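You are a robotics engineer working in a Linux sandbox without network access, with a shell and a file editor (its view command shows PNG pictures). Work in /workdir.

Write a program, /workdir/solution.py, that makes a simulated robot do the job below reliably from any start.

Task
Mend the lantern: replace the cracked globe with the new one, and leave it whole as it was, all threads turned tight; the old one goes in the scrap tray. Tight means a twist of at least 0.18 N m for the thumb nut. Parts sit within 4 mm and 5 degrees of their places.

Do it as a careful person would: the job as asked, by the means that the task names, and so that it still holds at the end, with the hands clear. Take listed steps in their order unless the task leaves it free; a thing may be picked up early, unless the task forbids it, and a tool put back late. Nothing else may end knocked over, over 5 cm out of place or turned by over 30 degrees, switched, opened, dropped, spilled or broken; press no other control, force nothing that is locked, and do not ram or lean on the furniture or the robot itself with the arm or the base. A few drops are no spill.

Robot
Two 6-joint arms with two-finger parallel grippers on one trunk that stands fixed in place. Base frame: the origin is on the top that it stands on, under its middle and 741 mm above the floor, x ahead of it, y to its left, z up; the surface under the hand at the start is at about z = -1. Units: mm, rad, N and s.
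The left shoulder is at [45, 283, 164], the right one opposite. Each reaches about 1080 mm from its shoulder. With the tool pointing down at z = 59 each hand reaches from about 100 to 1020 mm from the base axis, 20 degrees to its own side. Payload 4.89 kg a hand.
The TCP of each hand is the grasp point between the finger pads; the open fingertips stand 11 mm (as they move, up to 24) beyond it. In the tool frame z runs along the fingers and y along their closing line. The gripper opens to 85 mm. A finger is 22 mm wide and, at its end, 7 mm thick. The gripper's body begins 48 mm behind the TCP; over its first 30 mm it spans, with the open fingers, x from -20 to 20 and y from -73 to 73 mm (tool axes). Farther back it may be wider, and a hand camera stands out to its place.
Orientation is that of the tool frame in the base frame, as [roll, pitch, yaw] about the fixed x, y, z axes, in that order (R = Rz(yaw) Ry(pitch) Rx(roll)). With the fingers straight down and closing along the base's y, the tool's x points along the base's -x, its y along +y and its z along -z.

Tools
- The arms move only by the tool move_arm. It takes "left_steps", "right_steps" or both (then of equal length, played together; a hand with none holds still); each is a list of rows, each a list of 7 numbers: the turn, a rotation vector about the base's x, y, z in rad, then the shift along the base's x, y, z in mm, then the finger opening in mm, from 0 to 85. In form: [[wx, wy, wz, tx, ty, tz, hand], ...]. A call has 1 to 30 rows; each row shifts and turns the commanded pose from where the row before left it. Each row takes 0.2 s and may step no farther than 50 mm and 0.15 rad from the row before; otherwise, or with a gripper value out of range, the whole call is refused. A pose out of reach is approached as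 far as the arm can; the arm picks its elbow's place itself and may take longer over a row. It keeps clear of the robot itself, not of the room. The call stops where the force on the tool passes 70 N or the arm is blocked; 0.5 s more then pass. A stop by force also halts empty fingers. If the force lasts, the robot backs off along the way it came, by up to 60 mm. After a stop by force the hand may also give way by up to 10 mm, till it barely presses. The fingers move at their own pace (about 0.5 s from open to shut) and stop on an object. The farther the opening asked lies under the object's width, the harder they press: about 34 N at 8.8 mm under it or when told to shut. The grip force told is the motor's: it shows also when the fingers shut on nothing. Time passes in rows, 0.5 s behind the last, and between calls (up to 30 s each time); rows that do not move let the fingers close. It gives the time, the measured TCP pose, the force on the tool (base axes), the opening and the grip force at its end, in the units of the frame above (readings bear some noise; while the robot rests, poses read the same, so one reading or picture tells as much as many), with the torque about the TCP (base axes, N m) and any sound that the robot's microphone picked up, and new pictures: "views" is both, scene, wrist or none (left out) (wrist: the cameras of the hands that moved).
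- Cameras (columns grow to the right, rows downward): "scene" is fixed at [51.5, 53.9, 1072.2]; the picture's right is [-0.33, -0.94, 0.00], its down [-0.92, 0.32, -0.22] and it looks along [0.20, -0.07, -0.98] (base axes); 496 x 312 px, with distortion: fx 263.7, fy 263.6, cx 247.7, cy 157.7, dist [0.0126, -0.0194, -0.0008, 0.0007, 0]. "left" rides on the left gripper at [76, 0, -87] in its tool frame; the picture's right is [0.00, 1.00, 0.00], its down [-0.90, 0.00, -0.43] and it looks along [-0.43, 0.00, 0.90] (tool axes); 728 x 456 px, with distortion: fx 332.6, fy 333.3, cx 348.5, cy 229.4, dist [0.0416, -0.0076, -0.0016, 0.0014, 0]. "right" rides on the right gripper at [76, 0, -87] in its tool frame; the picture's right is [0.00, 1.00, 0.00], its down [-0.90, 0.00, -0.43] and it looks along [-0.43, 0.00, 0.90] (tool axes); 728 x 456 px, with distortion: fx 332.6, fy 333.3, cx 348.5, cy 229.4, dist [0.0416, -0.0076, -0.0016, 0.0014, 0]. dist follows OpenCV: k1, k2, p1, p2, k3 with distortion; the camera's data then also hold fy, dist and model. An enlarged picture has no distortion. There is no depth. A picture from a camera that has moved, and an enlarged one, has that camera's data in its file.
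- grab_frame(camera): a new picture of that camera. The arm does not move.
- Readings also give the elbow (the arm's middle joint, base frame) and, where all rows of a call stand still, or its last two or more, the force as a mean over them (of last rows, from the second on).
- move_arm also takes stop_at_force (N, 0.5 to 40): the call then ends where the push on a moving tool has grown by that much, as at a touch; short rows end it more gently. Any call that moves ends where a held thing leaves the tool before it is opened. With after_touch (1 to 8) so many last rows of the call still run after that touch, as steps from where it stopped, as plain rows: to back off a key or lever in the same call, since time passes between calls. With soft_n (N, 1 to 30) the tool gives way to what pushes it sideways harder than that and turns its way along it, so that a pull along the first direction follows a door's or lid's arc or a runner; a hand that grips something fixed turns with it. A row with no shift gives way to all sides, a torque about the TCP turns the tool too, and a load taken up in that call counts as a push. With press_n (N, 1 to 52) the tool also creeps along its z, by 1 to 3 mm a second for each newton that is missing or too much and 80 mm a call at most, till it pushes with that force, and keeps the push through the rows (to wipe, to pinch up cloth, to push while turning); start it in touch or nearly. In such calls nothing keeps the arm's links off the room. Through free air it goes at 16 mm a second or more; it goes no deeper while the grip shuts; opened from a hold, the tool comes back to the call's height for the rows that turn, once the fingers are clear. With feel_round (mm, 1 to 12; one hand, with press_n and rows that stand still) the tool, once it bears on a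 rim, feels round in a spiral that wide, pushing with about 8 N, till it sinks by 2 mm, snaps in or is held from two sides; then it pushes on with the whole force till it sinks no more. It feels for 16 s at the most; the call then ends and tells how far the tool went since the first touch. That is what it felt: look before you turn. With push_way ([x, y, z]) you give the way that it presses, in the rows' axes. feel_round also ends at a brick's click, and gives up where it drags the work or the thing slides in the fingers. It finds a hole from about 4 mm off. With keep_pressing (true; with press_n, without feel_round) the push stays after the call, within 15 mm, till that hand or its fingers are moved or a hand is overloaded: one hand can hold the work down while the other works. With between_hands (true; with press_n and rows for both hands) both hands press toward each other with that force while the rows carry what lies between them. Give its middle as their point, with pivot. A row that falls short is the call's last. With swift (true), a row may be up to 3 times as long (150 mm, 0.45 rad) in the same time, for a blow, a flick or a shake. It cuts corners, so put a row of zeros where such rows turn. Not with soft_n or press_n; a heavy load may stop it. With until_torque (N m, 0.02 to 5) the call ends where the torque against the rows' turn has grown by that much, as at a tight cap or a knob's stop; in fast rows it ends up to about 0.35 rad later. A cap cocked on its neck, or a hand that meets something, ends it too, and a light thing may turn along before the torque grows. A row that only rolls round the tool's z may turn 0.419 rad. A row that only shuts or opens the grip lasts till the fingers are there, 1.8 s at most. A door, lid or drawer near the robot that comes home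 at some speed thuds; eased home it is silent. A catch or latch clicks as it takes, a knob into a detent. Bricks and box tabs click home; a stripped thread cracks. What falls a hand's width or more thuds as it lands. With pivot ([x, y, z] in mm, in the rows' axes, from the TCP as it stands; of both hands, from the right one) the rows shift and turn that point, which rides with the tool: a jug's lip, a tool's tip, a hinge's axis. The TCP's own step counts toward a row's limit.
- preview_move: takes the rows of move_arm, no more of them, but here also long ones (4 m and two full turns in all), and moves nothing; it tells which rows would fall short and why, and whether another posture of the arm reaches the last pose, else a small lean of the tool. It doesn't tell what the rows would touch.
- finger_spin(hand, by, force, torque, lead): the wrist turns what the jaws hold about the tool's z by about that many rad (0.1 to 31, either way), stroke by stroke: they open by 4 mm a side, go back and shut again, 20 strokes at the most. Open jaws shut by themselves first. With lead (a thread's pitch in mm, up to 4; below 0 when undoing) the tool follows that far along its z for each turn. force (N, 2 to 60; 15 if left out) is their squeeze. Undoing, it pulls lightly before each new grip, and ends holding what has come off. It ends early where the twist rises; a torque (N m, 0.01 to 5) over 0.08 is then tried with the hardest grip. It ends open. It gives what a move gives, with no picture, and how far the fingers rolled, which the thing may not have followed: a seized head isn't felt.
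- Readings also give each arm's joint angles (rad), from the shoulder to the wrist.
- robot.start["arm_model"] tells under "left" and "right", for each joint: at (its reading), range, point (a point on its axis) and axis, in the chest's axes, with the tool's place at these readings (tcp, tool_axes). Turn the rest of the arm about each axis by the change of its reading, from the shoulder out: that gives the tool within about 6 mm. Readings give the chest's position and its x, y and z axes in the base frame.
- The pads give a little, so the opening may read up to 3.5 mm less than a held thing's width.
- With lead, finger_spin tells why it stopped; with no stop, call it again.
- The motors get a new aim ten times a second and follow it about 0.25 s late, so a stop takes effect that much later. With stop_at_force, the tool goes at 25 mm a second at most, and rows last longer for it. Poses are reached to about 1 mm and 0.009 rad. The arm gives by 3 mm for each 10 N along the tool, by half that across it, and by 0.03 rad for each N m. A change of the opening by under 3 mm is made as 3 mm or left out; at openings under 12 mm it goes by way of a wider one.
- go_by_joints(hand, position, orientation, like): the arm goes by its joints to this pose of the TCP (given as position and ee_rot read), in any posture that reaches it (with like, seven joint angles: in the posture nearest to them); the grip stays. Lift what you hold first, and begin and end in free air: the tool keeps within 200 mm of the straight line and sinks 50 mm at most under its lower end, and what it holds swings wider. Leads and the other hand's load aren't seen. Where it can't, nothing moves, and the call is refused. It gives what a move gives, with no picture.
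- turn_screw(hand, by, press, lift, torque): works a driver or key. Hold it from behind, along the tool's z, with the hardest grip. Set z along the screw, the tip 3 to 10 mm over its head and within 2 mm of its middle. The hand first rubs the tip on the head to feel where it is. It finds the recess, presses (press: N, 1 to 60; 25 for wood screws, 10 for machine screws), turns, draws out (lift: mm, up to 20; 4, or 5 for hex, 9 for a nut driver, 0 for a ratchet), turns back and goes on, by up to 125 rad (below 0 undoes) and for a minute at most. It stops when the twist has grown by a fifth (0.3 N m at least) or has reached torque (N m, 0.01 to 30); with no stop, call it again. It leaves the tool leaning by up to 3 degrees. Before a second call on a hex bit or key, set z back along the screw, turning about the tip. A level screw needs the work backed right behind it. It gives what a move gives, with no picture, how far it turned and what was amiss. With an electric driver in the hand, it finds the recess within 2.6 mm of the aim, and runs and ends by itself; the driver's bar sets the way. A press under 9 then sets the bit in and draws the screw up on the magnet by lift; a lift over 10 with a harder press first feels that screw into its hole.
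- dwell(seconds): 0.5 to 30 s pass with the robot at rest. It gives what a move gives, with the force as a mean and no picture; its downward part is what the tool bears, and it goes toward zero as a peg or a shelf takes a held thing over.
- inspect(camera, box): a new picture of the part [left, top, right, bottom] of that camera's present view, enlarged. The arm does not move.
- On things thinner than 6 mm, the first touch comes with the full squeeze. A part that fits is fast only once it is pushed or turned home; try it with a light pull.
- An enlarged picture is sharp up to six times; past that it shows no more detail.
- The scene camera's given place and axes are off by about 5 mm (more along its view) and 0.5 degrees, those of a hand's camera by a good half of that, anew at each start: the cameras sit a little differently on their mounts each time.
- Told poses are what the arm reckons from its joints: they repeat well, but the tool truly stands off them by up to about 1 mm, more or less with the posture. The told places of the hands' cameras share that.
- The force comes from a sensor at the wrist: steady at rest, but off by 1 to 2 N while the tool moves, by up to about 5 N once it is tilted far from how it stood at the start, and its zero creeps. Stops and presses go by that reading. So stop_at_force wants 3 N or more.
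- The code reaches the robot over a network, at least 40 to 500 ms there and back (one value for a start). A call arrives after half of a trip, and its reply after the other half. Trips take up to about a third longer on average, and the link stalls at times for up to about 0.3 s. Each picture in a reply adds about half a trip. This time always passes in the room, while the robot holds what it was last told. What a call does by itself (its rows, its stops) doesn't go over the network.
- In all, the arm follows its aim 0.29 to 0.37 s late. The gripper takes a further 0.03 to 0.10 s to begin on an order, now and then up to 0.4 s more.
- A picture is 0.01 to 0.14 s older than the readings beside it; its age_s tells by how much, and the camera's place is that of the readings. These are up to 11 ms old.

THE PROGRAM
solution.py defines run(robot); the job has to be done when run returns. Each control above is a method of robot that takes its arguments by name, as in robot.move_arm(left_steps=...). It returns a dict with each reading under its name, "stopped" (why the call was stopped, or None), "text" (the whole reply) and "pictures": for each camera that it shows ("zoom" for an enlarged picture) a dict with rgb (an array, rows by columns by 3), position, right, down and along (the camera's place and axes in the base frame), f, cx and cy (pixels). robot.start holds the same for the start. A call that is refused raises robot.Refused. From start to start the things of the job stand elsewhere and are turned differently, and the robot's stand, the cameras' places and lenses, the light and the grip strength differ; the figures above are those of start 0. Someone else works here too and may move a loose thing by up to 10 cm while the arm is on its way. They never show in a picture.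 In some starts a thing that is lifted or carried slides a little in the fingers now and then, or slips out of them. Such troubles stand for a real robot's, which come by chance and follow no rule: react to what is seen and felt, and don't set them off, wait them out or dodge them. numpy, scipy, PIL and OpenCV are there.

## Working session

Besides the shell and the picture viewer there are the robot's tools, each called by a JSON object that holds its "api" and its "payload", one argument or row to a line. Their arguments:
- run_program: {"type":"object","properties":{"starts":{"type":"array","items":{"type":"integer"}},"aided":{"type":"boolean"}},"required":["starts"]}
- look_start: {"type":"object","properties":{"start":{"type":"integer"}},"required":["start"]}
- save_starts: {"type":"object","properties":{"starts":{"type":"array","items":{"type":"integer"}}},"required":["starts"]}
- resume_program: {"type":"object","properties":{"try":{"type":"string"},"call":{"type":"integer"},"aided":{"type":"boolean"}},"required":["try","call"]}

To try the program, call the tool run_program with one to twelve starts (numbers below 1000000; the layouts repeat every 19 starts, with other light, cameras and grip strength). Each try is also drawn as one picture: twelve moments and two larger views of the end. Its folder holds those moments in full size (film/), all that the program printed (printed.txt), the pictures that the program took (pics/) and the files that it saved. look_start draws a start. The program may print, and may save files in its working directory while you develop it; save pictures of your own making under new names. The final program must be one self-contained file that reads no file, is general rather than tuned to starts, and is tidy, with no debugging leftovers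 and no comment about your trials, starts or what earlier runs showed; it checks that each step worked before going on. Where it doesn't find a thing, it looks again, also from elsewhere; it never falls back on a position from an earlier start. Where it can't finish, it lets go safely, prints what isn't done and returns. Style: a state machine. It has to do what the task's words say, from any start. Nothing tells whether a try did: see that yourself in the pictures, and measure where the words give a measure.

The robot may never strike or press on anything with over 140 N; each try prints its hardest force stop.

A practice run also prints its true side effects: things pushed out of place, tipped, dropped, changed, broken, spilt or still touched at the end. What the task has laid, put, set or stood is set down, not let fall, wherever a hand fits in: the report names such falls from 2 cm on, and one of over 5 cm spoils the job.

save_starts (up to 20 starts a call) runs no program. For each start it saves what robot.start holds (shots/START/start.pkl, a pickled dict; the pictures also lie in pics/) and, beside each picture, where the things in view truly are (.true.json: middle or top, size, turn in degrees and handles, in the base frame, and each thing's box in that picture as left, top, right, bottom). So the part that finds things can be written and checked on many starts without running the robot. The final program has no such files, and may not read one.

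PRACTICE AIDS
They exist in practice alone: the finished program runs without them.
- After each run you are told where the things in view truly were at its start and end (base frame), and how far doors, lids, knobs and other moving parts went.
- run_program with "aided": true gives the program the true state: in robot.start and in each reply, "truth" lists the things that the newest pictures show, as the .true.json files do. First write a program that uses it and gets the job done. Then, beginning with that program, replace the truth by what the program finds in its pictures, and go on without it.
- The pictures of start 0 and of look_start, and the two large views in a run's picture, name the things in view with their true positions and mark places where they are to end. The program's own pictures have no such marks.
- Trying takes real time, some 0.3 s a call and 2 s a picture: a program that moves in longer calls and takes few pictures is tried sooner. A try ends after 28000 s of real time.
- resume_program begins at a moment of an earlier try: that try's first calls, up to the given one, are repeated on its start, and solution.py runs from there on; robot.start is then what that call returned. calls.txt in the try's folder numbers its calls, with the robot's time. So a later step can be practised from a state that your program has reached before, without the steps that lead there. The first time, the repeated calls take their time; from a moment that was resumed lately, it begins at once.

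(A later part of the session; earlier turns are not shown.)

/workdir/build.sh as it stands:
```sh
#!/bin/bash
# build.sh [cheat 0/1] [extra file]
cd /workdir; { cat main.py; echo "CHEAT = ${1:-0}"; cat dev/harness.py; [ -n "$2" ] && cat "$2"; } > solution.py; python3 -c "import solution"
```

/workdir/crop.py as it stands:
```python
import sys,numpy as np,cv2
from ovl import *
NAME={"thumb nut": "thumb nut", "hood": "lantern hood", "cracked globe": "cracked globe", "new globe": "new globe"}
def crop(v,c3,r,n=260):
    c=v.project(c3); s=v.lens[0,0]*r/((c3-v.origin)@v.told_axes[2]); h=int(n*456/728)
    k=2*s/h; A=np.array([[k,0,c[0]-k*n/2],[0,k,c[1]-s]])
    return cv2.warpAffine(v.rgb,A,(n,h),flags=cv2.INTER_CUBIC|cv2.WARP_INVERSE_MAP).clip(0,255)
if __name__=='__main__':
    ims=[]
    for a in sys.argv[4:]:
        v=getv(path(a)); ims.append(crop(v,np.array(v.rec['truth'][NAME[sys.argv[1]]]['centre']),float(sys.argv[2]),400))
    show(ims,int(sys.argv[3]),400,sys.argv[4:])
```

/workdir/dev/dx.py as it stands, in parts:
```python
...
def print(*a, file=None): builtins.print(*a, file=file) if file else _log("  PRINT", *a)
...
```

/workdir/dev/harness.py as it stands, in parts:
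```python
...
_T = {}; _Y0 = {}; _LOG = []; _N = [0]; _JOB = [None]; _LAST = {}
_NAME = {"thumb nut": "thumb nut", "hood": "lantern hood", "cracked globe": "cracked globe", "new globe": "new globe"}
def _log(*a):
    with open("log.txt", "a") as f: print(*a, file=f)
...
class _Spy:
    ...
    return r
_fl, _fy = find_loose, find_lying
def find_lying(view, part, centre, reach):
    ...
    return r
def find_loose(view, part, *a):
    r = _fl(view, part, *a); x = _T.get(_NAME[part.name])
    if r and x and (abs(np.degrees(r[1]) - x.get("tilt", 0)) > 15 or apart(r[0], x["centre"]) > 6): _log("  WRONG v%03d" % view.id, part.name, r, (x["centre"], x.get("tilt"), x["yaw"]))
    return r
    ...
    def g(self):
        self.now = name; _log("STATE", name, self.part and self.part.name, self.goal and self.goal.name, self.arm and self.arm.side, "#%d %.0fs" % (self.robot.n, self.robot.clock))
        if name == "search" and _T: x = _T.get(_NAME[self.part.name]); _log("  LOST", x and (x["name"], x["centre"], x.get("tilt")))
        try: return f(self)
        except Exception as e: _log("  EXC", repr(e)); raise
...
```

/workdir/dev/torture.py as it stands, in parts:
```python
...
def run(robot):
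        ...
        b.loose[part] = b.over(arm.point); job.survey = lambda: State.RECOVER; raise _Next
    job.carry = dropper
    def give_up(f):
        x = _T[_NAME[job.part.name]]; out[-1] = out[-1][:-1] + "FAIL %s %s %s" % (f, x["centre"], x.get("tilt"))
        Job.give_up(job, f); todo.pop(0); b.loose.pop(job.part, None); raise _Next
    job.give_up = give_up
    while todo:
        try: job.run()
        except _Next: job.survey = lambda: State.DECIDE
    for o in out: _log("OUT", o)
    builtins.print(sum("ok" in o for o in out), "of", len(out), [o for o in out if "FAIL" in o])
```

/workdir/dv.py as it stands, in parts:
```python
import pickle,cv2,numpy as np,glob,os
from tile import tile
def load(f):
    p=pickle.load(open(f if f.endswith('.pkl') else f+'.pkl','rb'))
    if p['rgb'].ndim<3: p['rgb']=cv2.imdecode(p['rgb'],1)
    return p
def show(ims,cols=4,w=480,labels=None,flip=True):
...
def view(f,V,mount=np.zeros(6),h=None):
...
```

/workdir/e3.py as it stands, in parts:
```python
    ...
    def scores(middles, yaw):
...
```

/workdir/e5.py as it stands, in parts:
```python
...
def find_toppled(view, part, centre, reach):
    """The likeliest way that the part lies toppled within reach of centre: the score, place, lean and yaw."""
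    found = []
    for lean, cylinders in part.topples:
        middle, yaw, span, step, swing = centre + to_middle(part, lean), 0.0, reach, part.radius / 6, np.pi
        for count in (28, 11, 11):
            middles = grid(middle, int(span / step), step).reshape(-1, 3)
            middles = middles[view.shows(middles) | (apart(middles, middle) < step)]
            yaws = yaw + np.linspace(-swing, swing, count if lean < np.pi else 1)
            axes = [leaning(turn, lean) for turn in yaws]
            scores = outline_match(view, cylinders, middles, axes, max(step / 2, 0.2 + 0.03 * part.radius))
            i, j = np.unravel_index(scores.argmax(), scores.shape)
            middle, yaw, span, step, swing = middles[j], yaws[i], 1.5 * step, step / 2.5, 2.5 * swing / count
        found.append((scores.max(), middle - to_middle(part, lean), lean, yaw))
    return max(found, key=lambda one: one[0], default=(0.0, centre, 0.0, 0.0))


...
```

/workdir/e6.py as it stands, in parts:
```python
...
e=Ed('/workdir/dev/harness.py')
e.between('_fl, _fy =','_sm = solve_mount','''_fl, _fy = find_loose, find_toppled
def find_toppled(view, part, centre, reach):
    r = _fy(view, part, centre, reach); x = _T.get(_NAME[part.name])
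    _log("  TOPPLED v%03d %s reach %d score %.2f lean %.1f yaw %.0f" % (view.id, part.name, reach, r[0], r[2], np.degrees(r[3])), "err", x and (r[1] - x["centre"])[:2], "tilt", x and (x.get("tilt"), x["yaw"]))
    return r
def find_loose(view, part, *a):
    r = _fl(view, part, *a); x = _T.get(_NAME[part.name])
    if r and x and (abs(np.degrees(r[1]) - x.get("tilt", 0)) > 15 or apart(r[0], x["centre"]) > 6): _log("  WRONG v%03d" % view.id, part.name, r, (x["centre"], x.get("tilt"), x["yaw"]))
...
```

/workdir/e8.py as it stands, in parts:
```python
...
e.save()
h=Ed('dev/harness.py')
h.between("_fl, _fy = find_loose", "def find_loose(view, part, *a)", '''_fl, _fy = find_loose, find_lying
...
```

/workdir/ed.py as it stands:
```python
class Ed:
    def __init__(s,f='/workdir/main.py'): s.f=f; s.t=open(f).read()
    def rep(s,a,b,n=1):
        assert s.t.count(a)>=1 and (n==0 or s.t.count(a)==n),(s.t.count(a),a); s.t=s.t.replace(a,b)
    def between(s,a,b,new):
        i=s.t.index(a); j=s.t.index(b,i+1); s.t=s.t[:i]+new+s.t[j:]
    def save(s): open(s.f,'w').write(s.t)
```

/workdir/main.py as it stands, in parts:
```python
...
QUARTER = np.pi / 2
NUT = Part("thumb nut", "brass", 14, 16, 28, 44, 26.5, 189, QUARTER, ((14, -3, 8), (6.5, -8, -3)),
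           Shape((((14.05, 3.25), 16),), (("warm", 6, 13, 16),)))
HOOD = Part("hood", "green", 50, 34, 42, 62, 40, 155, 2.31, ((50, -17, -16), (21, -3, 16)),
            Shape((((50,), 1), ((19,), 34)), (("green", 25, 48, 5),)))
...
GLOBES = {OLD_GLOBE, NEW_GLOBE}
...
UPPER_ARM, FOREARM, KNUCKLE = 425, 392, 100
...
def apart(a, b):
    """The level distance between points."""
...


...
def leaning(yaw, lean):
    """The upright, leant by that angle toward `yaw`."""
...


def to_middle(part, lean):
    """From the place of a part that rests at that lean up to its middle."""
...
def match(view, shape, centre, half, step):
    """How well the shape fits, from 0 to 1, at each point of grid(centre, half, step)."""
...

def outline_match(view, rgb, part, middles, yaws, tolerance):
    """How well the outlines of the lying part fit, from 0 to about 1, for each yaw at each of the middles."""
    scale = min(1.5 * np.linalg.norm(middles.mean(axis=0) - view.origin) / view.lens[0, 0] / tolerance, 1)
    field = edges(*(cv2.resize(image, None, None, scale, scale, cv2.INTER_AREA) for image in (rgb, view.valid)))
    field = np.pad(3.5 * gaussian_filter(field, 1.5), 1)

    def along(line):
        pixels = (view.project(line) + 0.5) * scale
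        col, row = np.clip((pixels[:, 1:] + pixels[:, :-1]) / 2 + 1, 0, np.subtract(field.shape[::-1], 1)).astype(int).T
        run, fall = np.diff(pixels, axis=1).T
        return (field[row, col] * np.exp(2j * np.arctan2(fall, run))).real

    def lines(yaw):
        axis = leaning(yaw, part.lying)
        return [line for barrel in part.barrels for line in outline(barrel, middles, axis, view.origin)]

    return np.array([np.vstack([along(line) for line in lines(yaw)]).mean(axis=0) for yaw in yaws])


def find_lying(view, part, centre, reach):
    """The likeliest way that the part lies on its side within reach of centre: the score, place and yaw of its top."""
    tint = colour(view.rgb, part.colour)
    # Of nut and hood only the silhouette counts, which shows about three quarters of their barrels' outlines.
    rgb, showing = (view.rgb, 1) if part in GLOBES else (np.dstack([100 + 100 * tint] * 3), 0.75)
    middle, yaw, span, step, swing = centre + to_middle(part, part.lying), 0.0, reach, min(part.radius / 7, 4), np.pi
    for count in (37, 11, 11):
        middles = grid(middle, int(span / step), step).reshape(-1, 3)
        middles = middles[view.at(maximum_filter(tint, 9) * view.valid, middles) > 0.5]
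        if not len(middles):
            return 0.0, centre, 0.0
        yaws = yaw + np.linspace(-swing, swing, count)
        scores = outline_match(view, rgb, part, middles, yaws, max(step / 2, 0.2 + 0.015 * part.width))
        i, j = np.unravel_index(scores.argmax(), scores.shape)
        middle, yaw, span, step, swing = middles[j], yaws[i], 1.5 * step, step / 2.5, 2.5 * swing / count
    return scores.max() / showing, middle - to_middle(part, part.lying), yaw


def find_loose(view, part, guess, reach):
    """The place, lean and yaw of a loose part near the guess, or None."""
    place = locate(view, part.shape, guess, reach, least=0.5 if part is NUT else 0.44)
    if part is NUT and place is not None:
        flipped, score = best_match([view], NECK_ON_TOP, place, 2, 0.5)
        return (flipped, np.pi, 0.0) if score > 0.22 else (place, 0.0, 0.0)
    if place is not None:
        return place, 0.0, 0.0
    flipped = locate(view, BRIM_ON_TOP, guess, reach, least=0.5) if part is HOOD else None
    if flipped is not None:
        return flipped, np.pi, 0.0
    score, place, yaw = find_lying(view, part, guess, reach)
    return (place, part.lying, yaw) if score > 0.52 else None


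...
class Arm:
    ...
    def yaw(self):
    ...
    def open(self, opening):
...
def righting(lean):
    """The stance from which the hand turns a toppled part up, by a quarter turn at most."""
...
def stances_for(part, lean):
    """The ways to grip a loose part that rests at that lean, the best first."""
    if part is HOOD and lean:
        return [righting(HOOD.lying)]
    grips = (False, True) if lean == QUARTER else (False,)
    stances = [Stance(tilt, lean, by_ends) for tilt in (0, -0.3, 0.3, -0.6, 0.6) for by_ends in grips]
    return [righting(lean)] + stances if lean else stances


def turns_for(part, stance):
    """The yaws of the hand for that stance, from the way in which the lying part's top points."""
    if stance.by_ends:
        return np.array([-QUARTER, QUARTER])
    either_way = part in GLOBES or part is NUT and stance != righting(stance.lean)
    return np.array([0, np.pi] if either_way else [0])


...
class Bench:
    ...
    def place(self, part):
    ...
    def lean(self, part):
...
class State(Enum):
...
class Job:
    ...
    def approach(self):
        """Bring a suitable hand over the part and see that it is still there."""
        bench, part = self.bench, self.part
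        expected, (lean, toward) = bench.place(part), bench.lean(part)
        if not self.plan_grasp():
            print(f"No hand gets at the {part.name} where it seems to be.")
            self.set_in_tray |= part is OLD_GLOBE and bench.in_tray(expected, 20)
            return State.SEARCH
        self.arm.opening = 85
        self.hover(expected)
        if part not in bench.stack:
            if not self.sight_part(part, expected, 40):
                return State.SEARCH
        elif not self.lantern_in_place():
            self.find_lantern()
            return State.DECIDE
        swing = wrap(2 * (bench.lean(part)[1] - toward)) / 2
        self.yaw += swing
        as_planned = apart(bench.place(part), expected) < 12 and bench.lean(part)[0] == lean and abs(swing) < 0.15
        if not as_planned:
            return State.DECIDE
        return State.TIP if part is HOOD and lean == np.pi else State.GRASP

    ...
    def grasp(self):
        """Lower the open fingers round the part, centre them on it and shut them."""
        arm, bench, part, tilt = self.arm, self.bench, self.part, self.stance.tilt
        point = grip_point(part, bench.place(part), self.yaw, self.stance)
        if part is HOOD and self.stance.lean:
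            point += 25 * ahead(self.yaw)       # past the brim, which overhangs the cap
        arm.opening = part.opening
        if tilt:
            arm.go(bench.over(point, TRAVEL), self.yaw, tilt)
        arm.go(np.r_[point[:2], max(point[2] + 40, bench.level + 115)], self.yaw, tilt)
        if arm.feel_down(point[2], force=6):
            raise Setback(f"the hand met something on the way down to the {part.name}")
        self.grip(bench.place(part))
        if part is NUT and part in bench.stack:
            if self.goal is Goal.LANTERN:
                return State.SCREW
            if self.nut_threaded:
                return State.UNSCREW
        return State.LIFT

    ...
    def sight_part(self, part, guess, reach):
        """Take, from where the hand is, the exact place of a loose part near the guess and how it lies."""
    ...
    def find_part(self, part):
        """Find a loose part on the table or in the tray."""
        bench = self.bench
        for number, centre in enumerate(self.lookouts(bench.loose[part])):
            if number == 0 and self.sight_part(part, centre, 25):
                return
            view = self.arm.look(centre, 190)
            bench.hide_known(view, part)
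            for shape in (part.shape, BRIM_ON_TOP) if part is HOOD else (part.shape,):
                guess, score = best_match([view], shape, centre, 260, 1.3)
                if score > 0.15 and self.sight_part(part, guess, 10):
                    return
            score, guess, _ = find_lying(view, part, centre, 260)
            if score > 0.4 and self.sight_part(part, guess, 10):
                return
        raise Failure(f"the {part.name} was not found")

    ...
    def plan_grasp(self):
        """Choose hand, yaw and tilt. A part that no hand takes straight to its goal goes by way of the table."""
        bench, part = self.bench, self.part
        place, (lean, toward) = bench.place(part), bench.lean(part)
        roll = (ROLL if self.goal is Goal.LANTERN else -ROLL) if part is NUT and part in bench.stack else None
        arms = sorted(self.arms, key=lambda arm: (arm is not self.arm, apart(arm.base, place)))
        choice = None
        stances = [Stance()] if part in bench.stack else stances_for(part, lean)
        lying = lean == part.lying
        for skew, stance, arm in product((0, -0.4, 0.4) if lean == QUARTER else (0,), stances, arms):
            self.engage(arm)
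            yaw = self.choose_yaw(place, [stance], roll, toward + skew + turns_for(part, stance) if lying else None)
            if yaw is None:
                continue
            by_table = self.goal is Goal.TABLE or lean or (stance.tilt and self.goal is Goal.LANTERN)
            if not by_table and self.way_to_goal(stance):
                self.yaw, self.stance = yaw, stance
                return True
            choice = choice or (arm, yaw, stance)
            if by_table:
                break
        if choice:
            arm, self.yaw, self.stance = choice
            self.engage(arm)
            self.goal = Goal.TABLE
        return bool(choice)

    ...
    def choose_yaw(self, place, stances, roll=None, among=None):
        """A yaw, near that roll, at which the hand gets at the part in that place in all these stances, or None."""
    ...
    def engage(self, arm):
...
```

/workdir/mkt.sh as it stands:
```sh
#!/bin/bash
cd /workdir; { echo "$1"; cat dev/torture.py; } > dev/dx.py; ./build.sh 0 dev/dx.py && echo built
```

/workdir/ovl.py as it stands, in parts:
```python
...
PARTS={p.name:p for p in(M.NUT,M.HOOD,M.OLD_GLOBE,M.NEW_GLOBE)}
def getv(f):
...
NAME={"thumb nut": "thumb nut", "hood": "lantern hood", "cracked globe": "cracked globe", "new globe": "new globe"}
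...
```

View /workdir/view/a.png

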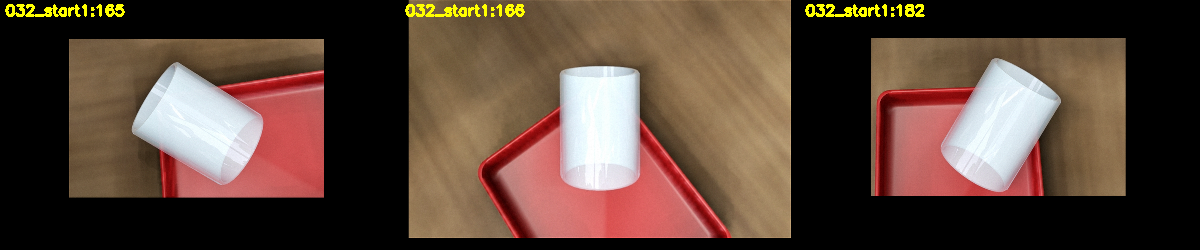

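```bash
cd /workdir && sed -n 318,335p main.py && cat > t10.py <<'EOF'
import sys,re,glob,numpy as np
from ovl import *
rows=[]
for run in sys.argv[2:]:
  for d in sorted(glob.glob('runs/%s'%run)):
    seen={}
    for l in open(d+'/log.txt'):
        m=re.match(r'  TOPPLED v(\d+) (.*) reach (\d+) score',l)
        if not m or m.group(3)=='260' or sys.argv[1] not in m.group(2): continue
        v=getv(d+'/v%s.pkl'%m.group(1)); p=PARTS[m.group(2)]; g,reach=v.rec['calls'][0][1:3]
        t=v.rec['truth'][NAME[p.name]]; far=M.apart(t['centre'],g)>reach*1.4+25
        key=(far,t['tilt']//8,tuple(np.round(g[:2]/40))); seen[key]=seen.get(key,0)+1
        if seen[key]>(1 if far else 2): continue
        leans=[p.lying]+list(np.arange(0.3,2.9 if p is M.HOOD else 1.4,0.2))
        rs=[(*M.find_lying(v,p._replace(lying=a),g,max(reach,15)),a) for a in leans]; b=max(rs[1:],key=lambda r:r[0])
        if far: rows.append(round(b[0],2)); continue
        print(d[5:],m.group(1),'true',t['tilt'],'nat %.2f odd %.2f lean %.0f'%(rs[0][0],b[0],np.degrees(b[3])),np.round((b[1]-t['centre'])[:2]))
print('far',sorted(map(float,rows))[::-1][:20],len(rows))
EOF
python3 t10.py globe 032_start1 018_start44 "023*" 030_start127; python3 t10.py hood "025*" "027*"
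```

```text
        run, fall = np.diff(pixels, axis=1).T
        return (field[row, col] * np.exp(2j * np.arctan2(fall, run))).real

    def lines(yaw):
        axis = leaning(yaw, part.lying)
        return [line for barrel in part.barrels for line in outline(barrel, middles, axis, view.origin)]

    return np.array([np.vstack([along(line) for line in lines(yaw)]).mean(axis=0) for yaw in yaws])


def find_lying(view, part, centre, reach):
    """The likeliest way that the part lies on its side within reach of centre: the score, place and yaw of its top."""
    tint = colour(view.rgb, part.colour)
    # Of nut and hood only the silhouette counts, which shows about three quarters of their barrels' outlines.
    rgb, showing = (view.rgb, 1) if part in GLOBES else (np.dstack([100 + 100 * tint] * 3), 0.75)
    middle, yaw, span, step, swing = centre + to_middle(part, part.lying), 0.0, reach, min(part.radius / 7, 4), np.pi
    for count in (37, 11, 11):
        middles = grid(middle, int(span / step), step).reshape(-1, 3)
032_start1 101 true 90 nat 0.91 odd 0.96 lean 74 [1. 4.]
032_start1 102 true 90 nat 0.79 odd 0.78 lean 74 [ 0. -5.]
032_start1 106 true 90 nat 0.93 odd 0.62 lean 29 [-6. 21.]
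032_start1 107 true 90 nat 0.92 odd 0.59 lean 52 [ 4. -4.]
032_start1 111 true 180 nat 0.22 odd 0.43 lean 17 [37. 22.]
032_start1 133 true 90 nat 0.90 odd 0.82 lean 63 [-1.  4.]
032_start1 134 true 90 nat 0.85 odd 0.72 lean 74 [ 2. -3.]
032_start1 151 true 90 nat 0.83 odd 0.92 lean 74 [-3. -2.]
032_start1 152 true 90 nat 0.88 odd 0.86 lean 74 [ 1. -0.]
032_start1 156 true 64 nat 0.24 odd 0.48 lean 17 [ -3. -23.]
032_start1 165 true 64 nat 0.61 odd 1.22 lean 63 [1. 1.]
032_start1 166 true 64 nat 0.48 odd 1.10 lean 63 [0. 0.]
023_start0 040 true 0 nat 0.32 odd 0.49 lean 40 [ -9. -36.]
023_start0 047 true 0 nat 0.29 odd 0.68 lean 40 [ -0. -11.]
023_start0 061 true 90 nat 0.38 odd 0.55 lean 29 [-1.  5.]
023_start0 062 true 90 nat 0.86 odd 0.67 lean 63 [-6.  0.]
023_start0 063 true 90 nat 0.85 odd 0.82 lean 74 [ 0. -0.]
023_start2 052 true 90 nat 0.24 odd 0.46 lean 17 [26.  8.]
023_start2 054 true 90 nat 0.81 odd 0.79 lean 74 [3. 1.]
023_start2 055 true 90 nat 0.82 odd 0.85 lean 74 [0. 1.]
023_start2 069 true 90 nat 0.85 odd 0.67 lean 63 [4. 7.]
023_start2 070 true 90 nat 0.83 odd 0.83 lean 74 [2. 1.]
023_start2 071 true 90 nat 0.85 odd 0.83 lean 74 [0. 2.]
023_start2 072 true 90 nat 0.84 odd 0.86 lean 74 [0. 1.]
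023_start3 069 true 90 nat 0.36 odd 0.83 lean 17 [ -9. -29.]
023_start3 070 true 90 nat 0.85 odd 0.90 lean 74 [-2. -3.]
023_start3 071 true 90 nat 0.79 odd 0.79 lean 74 [1. 1.]
023_start3 092 true 90 nat 0.91 odd 1.04 lean 74 [-2. -2.]
023_start3 093 true 90 nat 0.84 odd 0.87 lean 74 [1. 0.]
023_start4 051 true 90 nat 0.94 odd 0.84 lean 40 [-2. -5.]
023_start4 052 true 90 nat 0.82 odd 0.49 lean 17 [25.  7.]
023_start4 053 true 90 nat 0.85 odd 0.61 lean 17 [  0. -21.]
023_start4 054 true 90 nat 0.89 odd 0.60 lean 74 [0. 3.]
023_start4 071 true 90 nat 0.78 odd 0.88 lean 74 [-2. -6.]
023_start4 072 true 90 nat 0.85 odd 0.86 lean 74 [ 1. -0.]
023_start5 051 true 90 nat 0.86 odd 0.93 lean 74 [-7. -0.]
023_start5 052 true 90 nat 0.89 odd 0.71 lean 74 [3. 5.]
023_start5 069 true 90 nat 0.88 odd 0.82 lean 74 [-4.  3.]
023_start5 070 true 90 nat 0.85 odd 0.83 lean 74 [-1. -1.]
030_start127 046 true 90 nat 0.82 odd 0.69 lean 74 [-4. -5.]
030_start127 047 true 90 nat 0.84 odd 0.81 lean 74 [0. 1.]
030_start127 048 true 90 nat 0.83 odd 0.83 lean 74 [1. 1.]
030_start127 049 true 90 nat 0.83 odd 0.83 lean 74 [0. 0.]
far [0.83, 0.79, 0.77, 0.67, 0.66, 0.6, 0.56, 0.53, 0.52, 0.48, 0.44, 0.43, 0.4, 0.38, 0.37, 0.36, 0.31, 0.28, 0.22, 0.0] 27
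025_start10 040 true 180 nat 0.41 odd 0.41 lean 132 [-5. -0.]
025_start10 079 true 132 nat 0.73 odd 0.72 lean 132 [-1. -0.]
025_start10 080 true 132 nat 0.72 odd 0.72 lean 155 [ -7. -11.]
025_start11 070 true 89 nat 0.21 odd 0.21 lean 143 [-1. 14.]
025_start6 075 true 132 nat 0.66 odd 0.70 lean 132 [1. 1.]
025_start6 081 true 132 nat 0.66 odd 0.69 lean 132 [-0. -0.]
025_start6 087 true 132 nat 0.72 odd 0.70 lean 132 [ 1. -1.]
025_start6 096 true 0 nat 0.20 odd 0.36 lean 29 [-15.  -3.]
027_start10 045 true 132 nat 0.54 odd 0.54 lean 132 [ 1. -0.]
027_start10 055 true 132 nat 0.63 odd 0.63 lean 132 [-0. -0.]
027_start10 058 true 132 nat 0.73 odd 0.68 lean 132 [-0.  0.]
027_start10 059 true 132 nat 0.70 odd 0.67 lean 132 [-0.  1.]
027_start10 067 true 19 nat 0.25 odd 0.72 lean 17 [-0.  0.]
027_start10 068 true 19 nat 0.24 odd 0.61 lean 29 [-10.  10.]
027_start10 070 true 19 nat 0.41 odd 0.69 lean 17 [-1. -0.]
027_start13 050 true 154 nat 0.58 odd 0.72 lean 155 [-0.  0.]
027_start13 051 true 154 nat 0.73 odd 0.67 lean 155 [-0.  1.]
027_start6 051 true 0 nat 0.26 odd 0.39 lean 63 [ 3. 44.]
027_start9 039 true 180 nat 0.36 odd 0.38 lean 120 [ 1. -3.]
027_start9 061 true 132 nat 0.72 odd 0.69 lean 132 [ 0. -0.]
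027_start9 062 true 132 nat 0.69 odd 0.69 lean 132 [ 0. -0.]
far [0.37, 0.35, 0.32, 0.32, 0.31, 0.3, 0.29, 0.29, 0.29, 0.28, 0.27, 0.26, 0.25, 0.25, 0.24, 0.21, 0.21, 0.21, 0.19, 0.17] 21
```

```bash
cd /workdir && grep "hood reach 260" runs/025_start11/log.txt | cut -c1-90 | head -8;  grep "hood reach 260" runs/027_start10/log.txt | tail -n +8 | head -6| cut -c1-90; cat > e14.py <<'EOF'
from ed import Ed
e=Ed()
e.rep('''def outline_match(view, rgb, part, middles, yaws, tolerance):
    """How well the outlines of the lying part fit,''','''def outline_match(view, rgb, part, lean, middles, yaws, tolerance):
    """How well the outlines of the leaning part fit,''')
e.rep("axis = leaning(yaw, part.lying)","axis = leaning(yaw, lean)")
e.rep('''def find_lying(view, part, centre, reach):
    """The likeliest way that the part lies on its side within reach of centre: the score, place and yaw of its top."""
''','''def find_toppled(view, part, lean, centre, reach):
    """The likeliest way that the part rests at that lean within reach of centre: its score, and place, lean and yaw."""
''')
e.rep("centre + to_middle(part, part.lying), 0.0","centre + to_middle(part, lean), 0.0")
e.rep("            return 0.0, centre, 0.0\n","            return 0.0, (centre, lean, yaw)\n")
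e.rep("outline_match(view, rgb, part, middles, yaws, max","outline_match(view, rgb, part, lean, middles, yaws, max")
e.rep("return scores.max() / showing, middle - to_middle(part, part.lying), yaw","return scores.max() / showing, (middle - to_middle(part, lean), lean, yaw)")
e.rep('''    score, place, yaw = find_lying(view, part, guess, reach)
    return (place, part.lying, yaw) if score > 0.52 else None
''','''    score, found = find_toppled(view, part, part.lying, guess, reach)
    if score > 0.52:
        return found
    if part is NUT:
        return None
    propped = [find_toppled(view, part, lean, guess, reach) for lean in np.arange(0.3, part.lying - 0.2, 0.2)]
    score, found = max(propped, key=lambda scored: scored[0])
    return found if score > (0.9 if part in GLOBES else 0.55) else None
''')
e.rep('''            score, guess, _ = find_lying(view, part, centre, 260)
            if score > 0.4 and self.sight_part(part, guess, 10):
''','''            score, (guess, *_) = find_toppled(view, part, part.lying, centre, 260)
            if score > 0.15 and self.sight_part(part, guess, 0.7 * part.radius):
''')
e.rep('''        return [righting(HOOD.lying)]''','''        return [righting(min(lean, HOOD.lying))]''')
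e.rep("    either_way = part in GLOBES or part is NUT and stance != righting(stance.lean)\n","    either_way = stance.lean == QUARTER and (part in GLOBES or stance != righting(QUARTER))\n")
e.rep("        lying = lean == part.lying\n","        lying = 0 < lean < np.pi\n")
e.rep("        if part is HOOD and self.stance.lean:\n","        if part is HOOD and self.stance.lean > QUARTER:\n")
e.rep('''        as_planned = apart(bench.place(part), expected) < 12 and bench.lean(part)[0] == lean and abs(swing) < 0.15
        if not as_planned:
''','''        if apart(bench.place(part), expected) > 12 or abs(bench.lean(part)[0] - lean) > 0.25 or abs(swing) > 0.15:
''')
e.save()
e=Ed('dev/harness.py')
e.between("_fl, _fy = ","def find_loose",'''_fl, _fy = find_loose, find_toppled
def find_toppled(view, part, lean, centre, reach):
    r = _fy(view, part, lean, centre, reach); x = _T.get(_NAME[part.name])
    if lean == part.lying or r[0] > (0.85 if part in GLOBES else 0.5):
        _log("  %s v%03d %s reach %d score %.2f yaw %.0f" % ("TOPPLED" if lean == part.lying else "PROPPED %.0f" % np.degrees(lean), view.id, part.name, reach, r[0], np.degrees(r[1][2])), "err", x and (r[1][0] - x["centre"])[:2], "tilt", x and (x.get("tilt"), x["yaw"]))
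    return r
''')
e.rep('''abs(np.degrees(r[1]) - x.get("tilt", 0)) > 15''','''15 < abs(np.degrees(r[1]) - x.get("tilt", 0)) < (165 if part in GLOBES else 200)''')
e.save()
e=Ed('dev/torture.py')
e.rep("        except _Next: job.survey = lambda: State.DECIDE","        except _Next: pass")
e.rep("b.loose.pop(job.part, None); raise _Next","b.loose.pop(job.part, None); job.survey = lambda: State.DECIDE; raise _Next")
e.save()
EOF
python3 e14.py; grep -n "def find_loose" dev/harness.py; ./mkt.sh 'SEED=1; ROUNDS=(4,3,4,4); KINDS=["lantern","tray","intray","leaflet","lantern","base"]; TILTS=[0.5,0.9]'
```

```text
  TOPPLED v066 hood reach 260 score 0.20 yaw -116 err [ 25.7 -10. ] tilt (89, -23.0)
  TOPPLED v067 hood reach 260 score 0.18 yaw -15 err [ 23.3 -44.5] tilt (89, -23.0)
  TOPPLED v068 hood reach 260 score 0.18 yaw -146 err [ 2.5 17.4] tilt (89, -23.0)
  TOPPLED v069 hood reach 260 score 0.22 yaw -42 err [-2.4 23.1] tilt (89, -23.0)
  TOPPLED v071 hood reach 260 score 0.13 yaw -10 err [24.4 -4.6] tilt (89, -23.0)
  TOPPLED v072 hood reach 260 score 0.10 yaw -104 err [-26.4  18. ] tilt (89, -23.0)
  TOPPLED v073 hood reach 260 score 0.13 yaw -145 err [14. 18.] tilt (89, -23.0)
  TOPPLED v074 hood reach 260 score 0.00 yaw 0 err [ 273. -214.] tilt (89, -23.0)
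  TOPPLED v069 hood reach 260 score 0.42 yaw -49 err [1.6 6. ] tilt (19, 155.0)
  TOPPLED v073 hood reach 260 score 0.28 yaw -143 err [-13.6  -8.4] tilt (19, 155.0)
  TOPPLED v076 hood reach 260 score 0.25 yaw 134 err [-17.2  22. ] tilt (19, 155.0)
  TOPPLED v078 hood reach 260 score 0.28 yaw 76 err [-3.6  5.4] tilt (19, 155.0)
  TOPPLED v081 hood reach 260 score 0.13 yaw 25 err [-137.4  315. ] tilt (19, 155.0)
  TOPPLED v082 hood reach 260 score 0.18 yaw -22 err [-174.   323.6] tilt (19, 155.0)
70:def find_loose(view, part, *a):
built
```

```bash
cd /workdir && cat > e15.py <<'EOF'
from ed import Ed
e=Ed()
e.rep('''        lying = 0 < lean < np.pi
        for skew, stance, arm in product((0, -0.4, 0.4) if lean == QUARTER else (0,), stances, arms):
            self.engage(arm)
            yaw = self.choose_yaw(place, [stance], roll, toward + skew + turns_for(part, stance) if lying else None)
''','''        skews = (0, -0.4, 0.4) if lean == QUARTER else (0,)
        for margin, skew, stance, arm in product((MARGIN, MARGIN - 8), skews, stances, arms):
            self.engage(arm)
            among = toward + skew + turns_for(part, stance) if 0 < lean < np.pi else None
            yaw = self.choose_yaw(place, [stance], roll, among, margin)
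''')
e.rep("def choose_yaw(self, place, stances, roll=None, among=None):","def choose_yaw(self, place, stances, roll=None, among=None, margin=MARGIN):")
e.rep("            if room > 2:","            if room > margin:")
e.rep("UPPER_ARM, FOREARM, KNUCKLE =","MARGIN = 2              # between the generous models of the hand and of the things round it\nUPPER_ARM, FOREARM, KNUCKLE =")
e.save()
EOF
python3 e15.py; ./mkt.sh 'SEED=1; ROUNDS=(4,3,4,4); KINDS=["lantern","tray","intray","leaflet","lantern","base"]; TILTS=[0.5,0.9]'
```

```text
built
```

{"api": "run_program", "payload": {
  "starts": [4,14,17,5],
  "aided": true
}}

```text
start 4: the program ran to its end; ended at 2088 s after 1208 calls; force stops 0; side effects: wl hood was dropped, not set down; wl nut was dropped, not set down; picture: runs/033_start4/film.png
truly, at the start (base frame, mm): hire lantern middle [274.0, -41.0, 98.0], turned -142.0 degrees; new globe middle [220.0, -255.0, 34.0], turned 0.0 degrees; lantern hood middle [274.0, -41.0, 168.0], turned -142.0 degrees; thumb nut middle [274.0, -41.0, 193.0], turned -142.0 degrees; cracked globe middle [274.0, -41.0, 114.0], turned -142.0 degrees; scrap tray inside top [213.0, 146.0, 0.0], turned -82.0 degrees; lantern leaflet middle [584.0, -112.0, 129.0], turned -87.0 degrees
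truly, at the end (base frame, mm): 
13 of 14 ["thumb nut intray #303 FAIL the step 'recover' was needed too often [29.0, 125.0, 4.0] 0"]

start 14: the program ran to its end; ended at 2161 s after 1243 calls; force stops 0; side effects: wl hood was dropped, not set down; wl nut was dropped, not set down; picture: runs/033_start14/film.png
truly, at the start (base frame, mm): hire lantern middle [245.0, -16.0, 97.0], turned -136.0 degrees; new globe middle [193.0, -225.0, 33.0], turned -95.0 degrees; lantern hood middle [245.0, -16.0, 167.0], turned -136.0 degrees; thumb nut middle [245.0, -16.0, 192.0], turned -136.0 degrees; cracked globe middle [245.0, -16.0, 113.0], turned -136.0 degrees; scrap tray inside top [310.0, 155.0, -1.0], turned -104.0 degrees; lantern leaflet middle [475.0, -192.0, 128.0], turned -97.0 degrees; scrap tray middle [310.0, 155.0, 10.0], turned -104.0 degrees
truly, at the end (base frame, mm): hire lantern middle [244.0, -17.0, 97.0], turned -132.0 degrees; new globe middle [757.0, -102.0, 23.0], turned 166.0 degrees; lantern hood middle [124.0, 169.0, 12.0], turned 75.0 degrees; thumb nut middle [314.0, 100.0, 7.0], turned -151.0 degrees; cracked globe middle [289.0, -161.0, 33.0], turned 144.0 degrees; scrap tray inside top [311.0, 153.0, -1.0], turned -105.0 degrees
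12 of 14 ["thumb nut intray #381 FAIL the step 'search' was needed too often [321.0, 100.0, 7.0] 180", 'new globe tray #1140 FAIL the new globe was not found [757.0, -102.0, 23.0] 90']

start 17: the program ran to its end; ended at 1504 s after 1058 calls; force stops 0; side effects: wl hood was dropped, not set down; wl nut was dropped, not set down; picture: runs/033_start17/film.png
truly, at the start (base frame, mm): hire lantern middle [427.0, -56.0, 96.0], turned -108.0 degrees; new globe middle [329.0, 103.0, 32.0], turned 108.0 degrees; lantern hood middle [427.0, -56.0, 167.0], turned -108.0 degrees; thumb nut middle [427.0, -56.0, 192.0], turned -108.0 degrees; cracked globe middle [427.0, -56.0, 112.0], turned -108.0 degrees; scrap tray inside top [297.0, 252.0, -1.0], turned -92.0 degrees; lantern leaflet middle [623.0, -13.0, 127.0], turned -95.0 degrees
truly, at the end (base frame, mm): hire lantern middle [426.0, -55.0, 96.0], turned -108.0 degrees; new globe middle [215.0, 65.0, 32.0], turned 83.0 degrees; lantern hood middle [336.0, -222.0, 12.0], turned -177.0 degrees; thumb nut middle [814.0, 476.0, 8.0], turned 27.0 degrees; cracked globe middle [260.0, -71.0, 32.0], turned 153.0 degrees; scrap tray inside top [296.0, 252.0, -1.0], turned -92.0 degrees; scrap tray middle [296.0, 252.0, 10.0], turned -92.0 degrees
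13 of 14 ['thumb nut intray #213 FAIL the thumb nut was not found [814.0, 476.0, 8.0] 90']

start 5: the program ran to its end; ended at 2100 s after 1354 calls; force stops 0; side effects: wl cracked was dropped, not set down; wl nut was dropped, not set down; wl hood was dropped, not set down; picture: runs/033_start5/film.png
truly, at the start (base frame, mm): hire lantern middle [203.0, -76.0, 95.0], turned -84.0 degrees; new globe middle [236.0, -282.0, 31.0], turned 155.0 degrees; lantern hood middle [203.0, -76.0, 165.0], turned -84.0 degrees; thumb nut middle [203.0, -76.0, 190.0], turned -84.0 degrees; scrap tray inside top [213.0, 207.0, -3.0], turned -86.0 degrees; enamel mug middle [677.0, -486.0, 33.0], turned -80.0 degrees; lantern leaflet middle [490.0, -136.0, 126.0], turned -95.0 degrees
truly, at the end (base frame, mm): hire lantern middle [201.0, -76.0, 95.0], turned -83.0 degrees; new globe middle [90.0, -20.0, 21.0], turned 25.0 degrees; lantern hood middle [395.0, 215.0, 10.0], turned -168.0 degrees; thumb nut middle [322.0, 50.0, 1.0], turned 175.0 degrees; cracked globe middle [73.0, -262.0, 22.0], turned -69.0 degrees; scrap tray inside top [212.0, 212.0, -3.0], turned -87.0 degrees
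9 of 11 ["cracked globe lantern #740 FAIL the step 'search' was needed too often [75.0, -262.0, 22.0] 90", "new globe leaflet #1101 FAIL the step 'search' was needed too often [90.0, -20.0, 21.0] 90"]
```

```bash
cd /workdir && cat > lg.sh <<'EOF'
#!/bin/bash
# lg.sh run from-pattern lines [exclude-regex]
awk "/$2/{f=1} f" runs/$1/log.txt | sed 's/preview: \(.*\) hand would.*row [0-9]*: \([a-z '"'"']*\).*/preview \1 \2/' | grep -Ev "${4:-^    #}" | cut -c1-${W:-140} | uniq -c | sed 's/^ *1 //' | head -$3
EOF
chmod +x lg.sh; X="LOC|TOPP|decide"; ./lg.sh 033_start4 "#340 " 50 "$X"; echo; ./lg.sh 033_start14 "#381 " 45 "$X|^    #.*g 85"
```

```text
    #381 693s l 6  [310.3, 155.8, 186.3] j-1.30 F [0.1, 0.3, -0.8] T 0.02 g 27.7 41.8  
  INJECT thumb nut intray 0.5 [310.  156.  186.9]
STATE recover thumb nut TABLE left #383 699s
STATE search thumb nut TABLE left #386 703s
  LOST ('thumb nut', [321.0, 101.0, 7.0], 180)
STATE approach thumb nut TABLE left #401 719s
    preview left the arm would meet the robot's body
STATE grasp thumb nut TABLE left #408 735s
    #409 738s l 6  [321.1, 110.7, 295.0] j2.03 F [0.1, 0.3, -0.9] T 0.01 g 44.8 0.0  
    #410 740s l 6  [319.5, 110.9, 109.4] j2.03 F [0.5, 0.0, -0.1] T 0.0 g 44.5 0.0  
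    #411 746s l 18 {'stop_at_force': 6} [319.7, 110.7, 36.5] j2.03 F [0.0, -0.1, -0.8] T 0.02 g 44.8 0.0 ): the force on the tool changed by
  EXC Setback('the hand met something on the way down to the thumb nut')
  PRINT Setback: the hand met something on the way down to the thumb nut.
STATE recover thumb nut TABLE left #411 746s
    #412 747s l 1  [319.7, 110.7, 36.4] j2.03 F [0.1, 0.1, -0.8] T 0.01 g 44.8 0.1  
    #413 750s l 9  [319.5, 111.1, 295.2] j2.03 F [0.4, -0.2, -0.9] T -0.02 g 44.8 0.2  
STATE search thumb nut TABLE left #414 751s
  LOST ('thumb nut', [321.0, 100.0, 7.0], 180)
STATE approach thumb nut TABLE left #427 770s
  PRINT No hand gets at the thumb nut where it seems to be.
STATE search thumb nut TABLE right #429 776s
  LOST ('thumb nut', [321.0, 100.0, 7.0], 180)
STATE approach thumb nut TABLE right #442 795s
  PRINT No hand gets at the thumb nut where it seems to be.
STATE search thumb nut TABLE left #444 802s
  LOST ('thumb nut', [321.0, 100.0, 7.0], 180)
STATE approach thumb nut TABLE left #457 821s
  PRINT No hand gets at the thumb nut where it seems to be.
STATE search thumb nut TABLE right #459 827s
  LOST ('thumb nut', [321.0, 100.0, 7.0], 180)
STATE approach thumb nut TABLE right #472 846s
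  PRINT No hand gets at the thumb nut where it seems to be.
STATE search thumb nut TABLE left #474 853s
  LOST ('thumb nut', [321.0, 100.0, 7.0], 180)
STATE approach thumb nut TABLE left #487 872s
  PRINT No hand gets at the thumb nut where it seems to be.
STATE search thumb nut TABLE right #489 878s
  LOST ('thumb nut', [321.0, 100.0, 7.0], 180)
STATE approach thumb nut TABLE right #502 897s
  PRINT No hand gets at the thumb nut where it seems to be.
STATE search thumb nut TABLE left #504 904s
  LOST ('thumb nut', [321.0, 100.0, 7.0], 180)
STATE approach thumb nut TABLE left #517 923s
  PRINT No hand gets at the thumb nut where it seems to be.
STATE search thumb nut TABLE right #519 929s
```

```bash
cd /workdir && X="LOC|TOPP|decide"; n=$(grep -n "EXC" runs/033_start4/log.txt | head -1 | cut -d: -f1); sed -n "$((n-22)),$((n+14))p" runs/033_start4/log.txt | grep -Ev "$X" | cut -c1-190; tail -22 runs/033_start4/log.txt | grep -v OUT | cut -c1-200; python3 crop.py "thumb nut" 50 2 033_start14:$(awk '/#401 /{f=1} f' runs/033_start14/log.txt | grep -m1 -o "v[0-9]\{3\}" | tr -d v) 033_start14:$(awk '/#415 /{f=1} f' runs/033_start14/log.txt | grep "thumb nut score" | grep -m1 -o "v[0-9]\{3\}" | tr -d v)
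```

```text
STATE lift thumb nut TABLE right #256 488s
    #257 489s r 3 {'stop_at_force': 7} [377.9, 72.1, 37.3] j1.75 F [0.7, 1.3, -1.6] T 0.12 g 27.6 39.9  
    #258 492s r 8  [377.7, 72.0, 256.9] j1.75 F [0.6, -0.1, -1.8] T 0.05 g 27.6 39.8  
STATE turn_up thumb nut TABLE right #258 492s
STATE carry thumb nut TABLE right #258 492s
    #260 496s r 14  [377.0, 106.4, 256.8] j2.37 F [-0.9, -0.7, -0.5] T 0.03 g 27.6 39.8  
STATE set_down thumb nut TABLE right #260 496s
    #261 498s r 6  [376.4, 105.9, 115.3] j2.37 F [-1.1, -1.4, -0.5] T 0.07 g 27.6 39.5  
    #262 504s r 18 {'stop_at_force': 4} [376.6, 106.2, 25.9] j2.37 F [-0.4, -0.5, 0.0] T 0.01 g 27.6 39.7 d): the force on the tool changed by as mu 
STATE let_go thumb nut TABLE right #262 504s
    #263 506s r 1  [376.7, 106.2, 25.9] j2.37 F [-0.5, -0.8, -0.5] T 0.01 g 43.9 0.1  
    #264 509s r 10  [375.8, 105.9, 297.7] j2.37 F [-0.2, -0.4, -1.1] T -0.06 g 43.9 0.1  
    #266 512s r 6  [379.7, 95.1, 296.5] j2.06 F [-0.7, 1.3, 0.0] T -0.03 g 43.9 0.1  
STATE approach thumb nut TABLE right #267 512s
    #269 514s r 2  [380.0, 95.9, 296.5] j2.06 F [-0.3, 0.8, -0.8] T -0.02 g 84.7 0.2  
STATE grasp thumb nut TABLE right #270 514s
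    #271 517s r 6  [380.0, 95.0, 111.4] j2.06 F [-1.1, 0.9, 0.2] T -0.01 g 44.9 0.1  
   MOVED thumb nut [380.  96.   4.] [341. 131.   4.] 0
    #272 523s r 18 {'stop_at_force': 6} [379.8, 96.0, 23.7] j2.06 F [-1.0, 1.3, 0.2] T -0.01 g 44.9 0.1  
  EXC Setback('the thumb nut is not between the fingers')
  PRINT Setback: the thumb nut is not between the fingers.
STATE recover thumb nut TABLE right #273 523s
    #274 525s r 1  [379.8, 95.9, 23.6] j2.06 F [-0.7, 1.2, 0.1] T -0.02 g 44.9 0.1  
    #275 528s r 10  [380.1, 95.6, 296.9] j2.06 F [-1.1, 0.2, -0.4] T -0.03 g 44.9 0.0  
    #276 530s r 1  [380.2, 95.7, 296.5] j2.06 F [-0.9, 0.0, -0.1] T -0.03 g 84.7 0.1  
STATE search thumb nut TABLE right #276 530s
  LOST ('thumb nut', [341.0, 131.0, 4.0], 0)
    #278 534s r 17  [272.8, -42.2, 416.3] j0.00 F [-0.5, 0.4, 0.1] T -0.02 g 84.7 0.1  
    #282 538s r 6  [213.0, 146.2, 416.4] j0.00 F [-0.2, 0.2, 0.1] T -0.02 g 84.7 0.1  
    #285 542s r 10  [219.2, -254.3, 416.5] j0.00 F [-0.9, 0.3, 0.3] T -0.03 g 84.7 0.1  
    #288 546s r 10  [379.3, 96.4, 416.2] j0.00 F [-0.8, -0.3, -0.1] T -0.04 g 84.7 0.0  
STATE set_down new globe TABLE right #1203 2074s
    #1204 2076s r 6  [140.3, -115.2, 165.2] j0.86 F [-0.7, 1.0, -0.1] T 0.0 g 56.9 39.8  
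    #1205 2083s r 18 {'stop_at_force': 4} [140.1, -115.2, 75.0] j0.87 F [-0.5, 0.5, 1.2] T 0.01 g 56.9 39.7 d): the force on the tool changed by as mu 
STATE let_go new globe TABLE right #1205 2083s
    #1206 2084s r 1  [140.1, -115.2, 75.0] j0.87 F [-0.7, 0.4, 1.2] T 0.01 g 85.2 0.2  
    #1207 2087s r 8  [139.5, -114.4, 296.8] j0.87 F [-0.8, 0.8, -0.2] T 0.0 g 85.2 0.1  
  LOC v265 let_go new globe score 0.72 support 1.00  [ 139.8 -115.5   -3.3] err [-80.2 139.5   0.2]
  WRONG v265 new globe (array([ 139.8, -115.5,   -3.3]), 0.0, 0.0) ([220.0, -255.0, 34.0], 0, 0.0)Traceback (most recent call last):
  File "/workdir/crop.py", line 11, in <module>
    v=getv(path(a)); ims.append(crop(v,np.array(v.rec['truth'][NAME[sys.argv[1]]]['centre']),float(sys.argv[2]),400))
           ~~~~^^^
  File "/workdir/ovl.py", line 9, in path
    run,n=a.split(':'); return glob.glob('/workdir/runs/*%s'%run)[-1]+'/v%03d.pkl'%int(n)
                                                                                   ~~~^^^
ValueError: invalid literal for int() with base 10: ''
```

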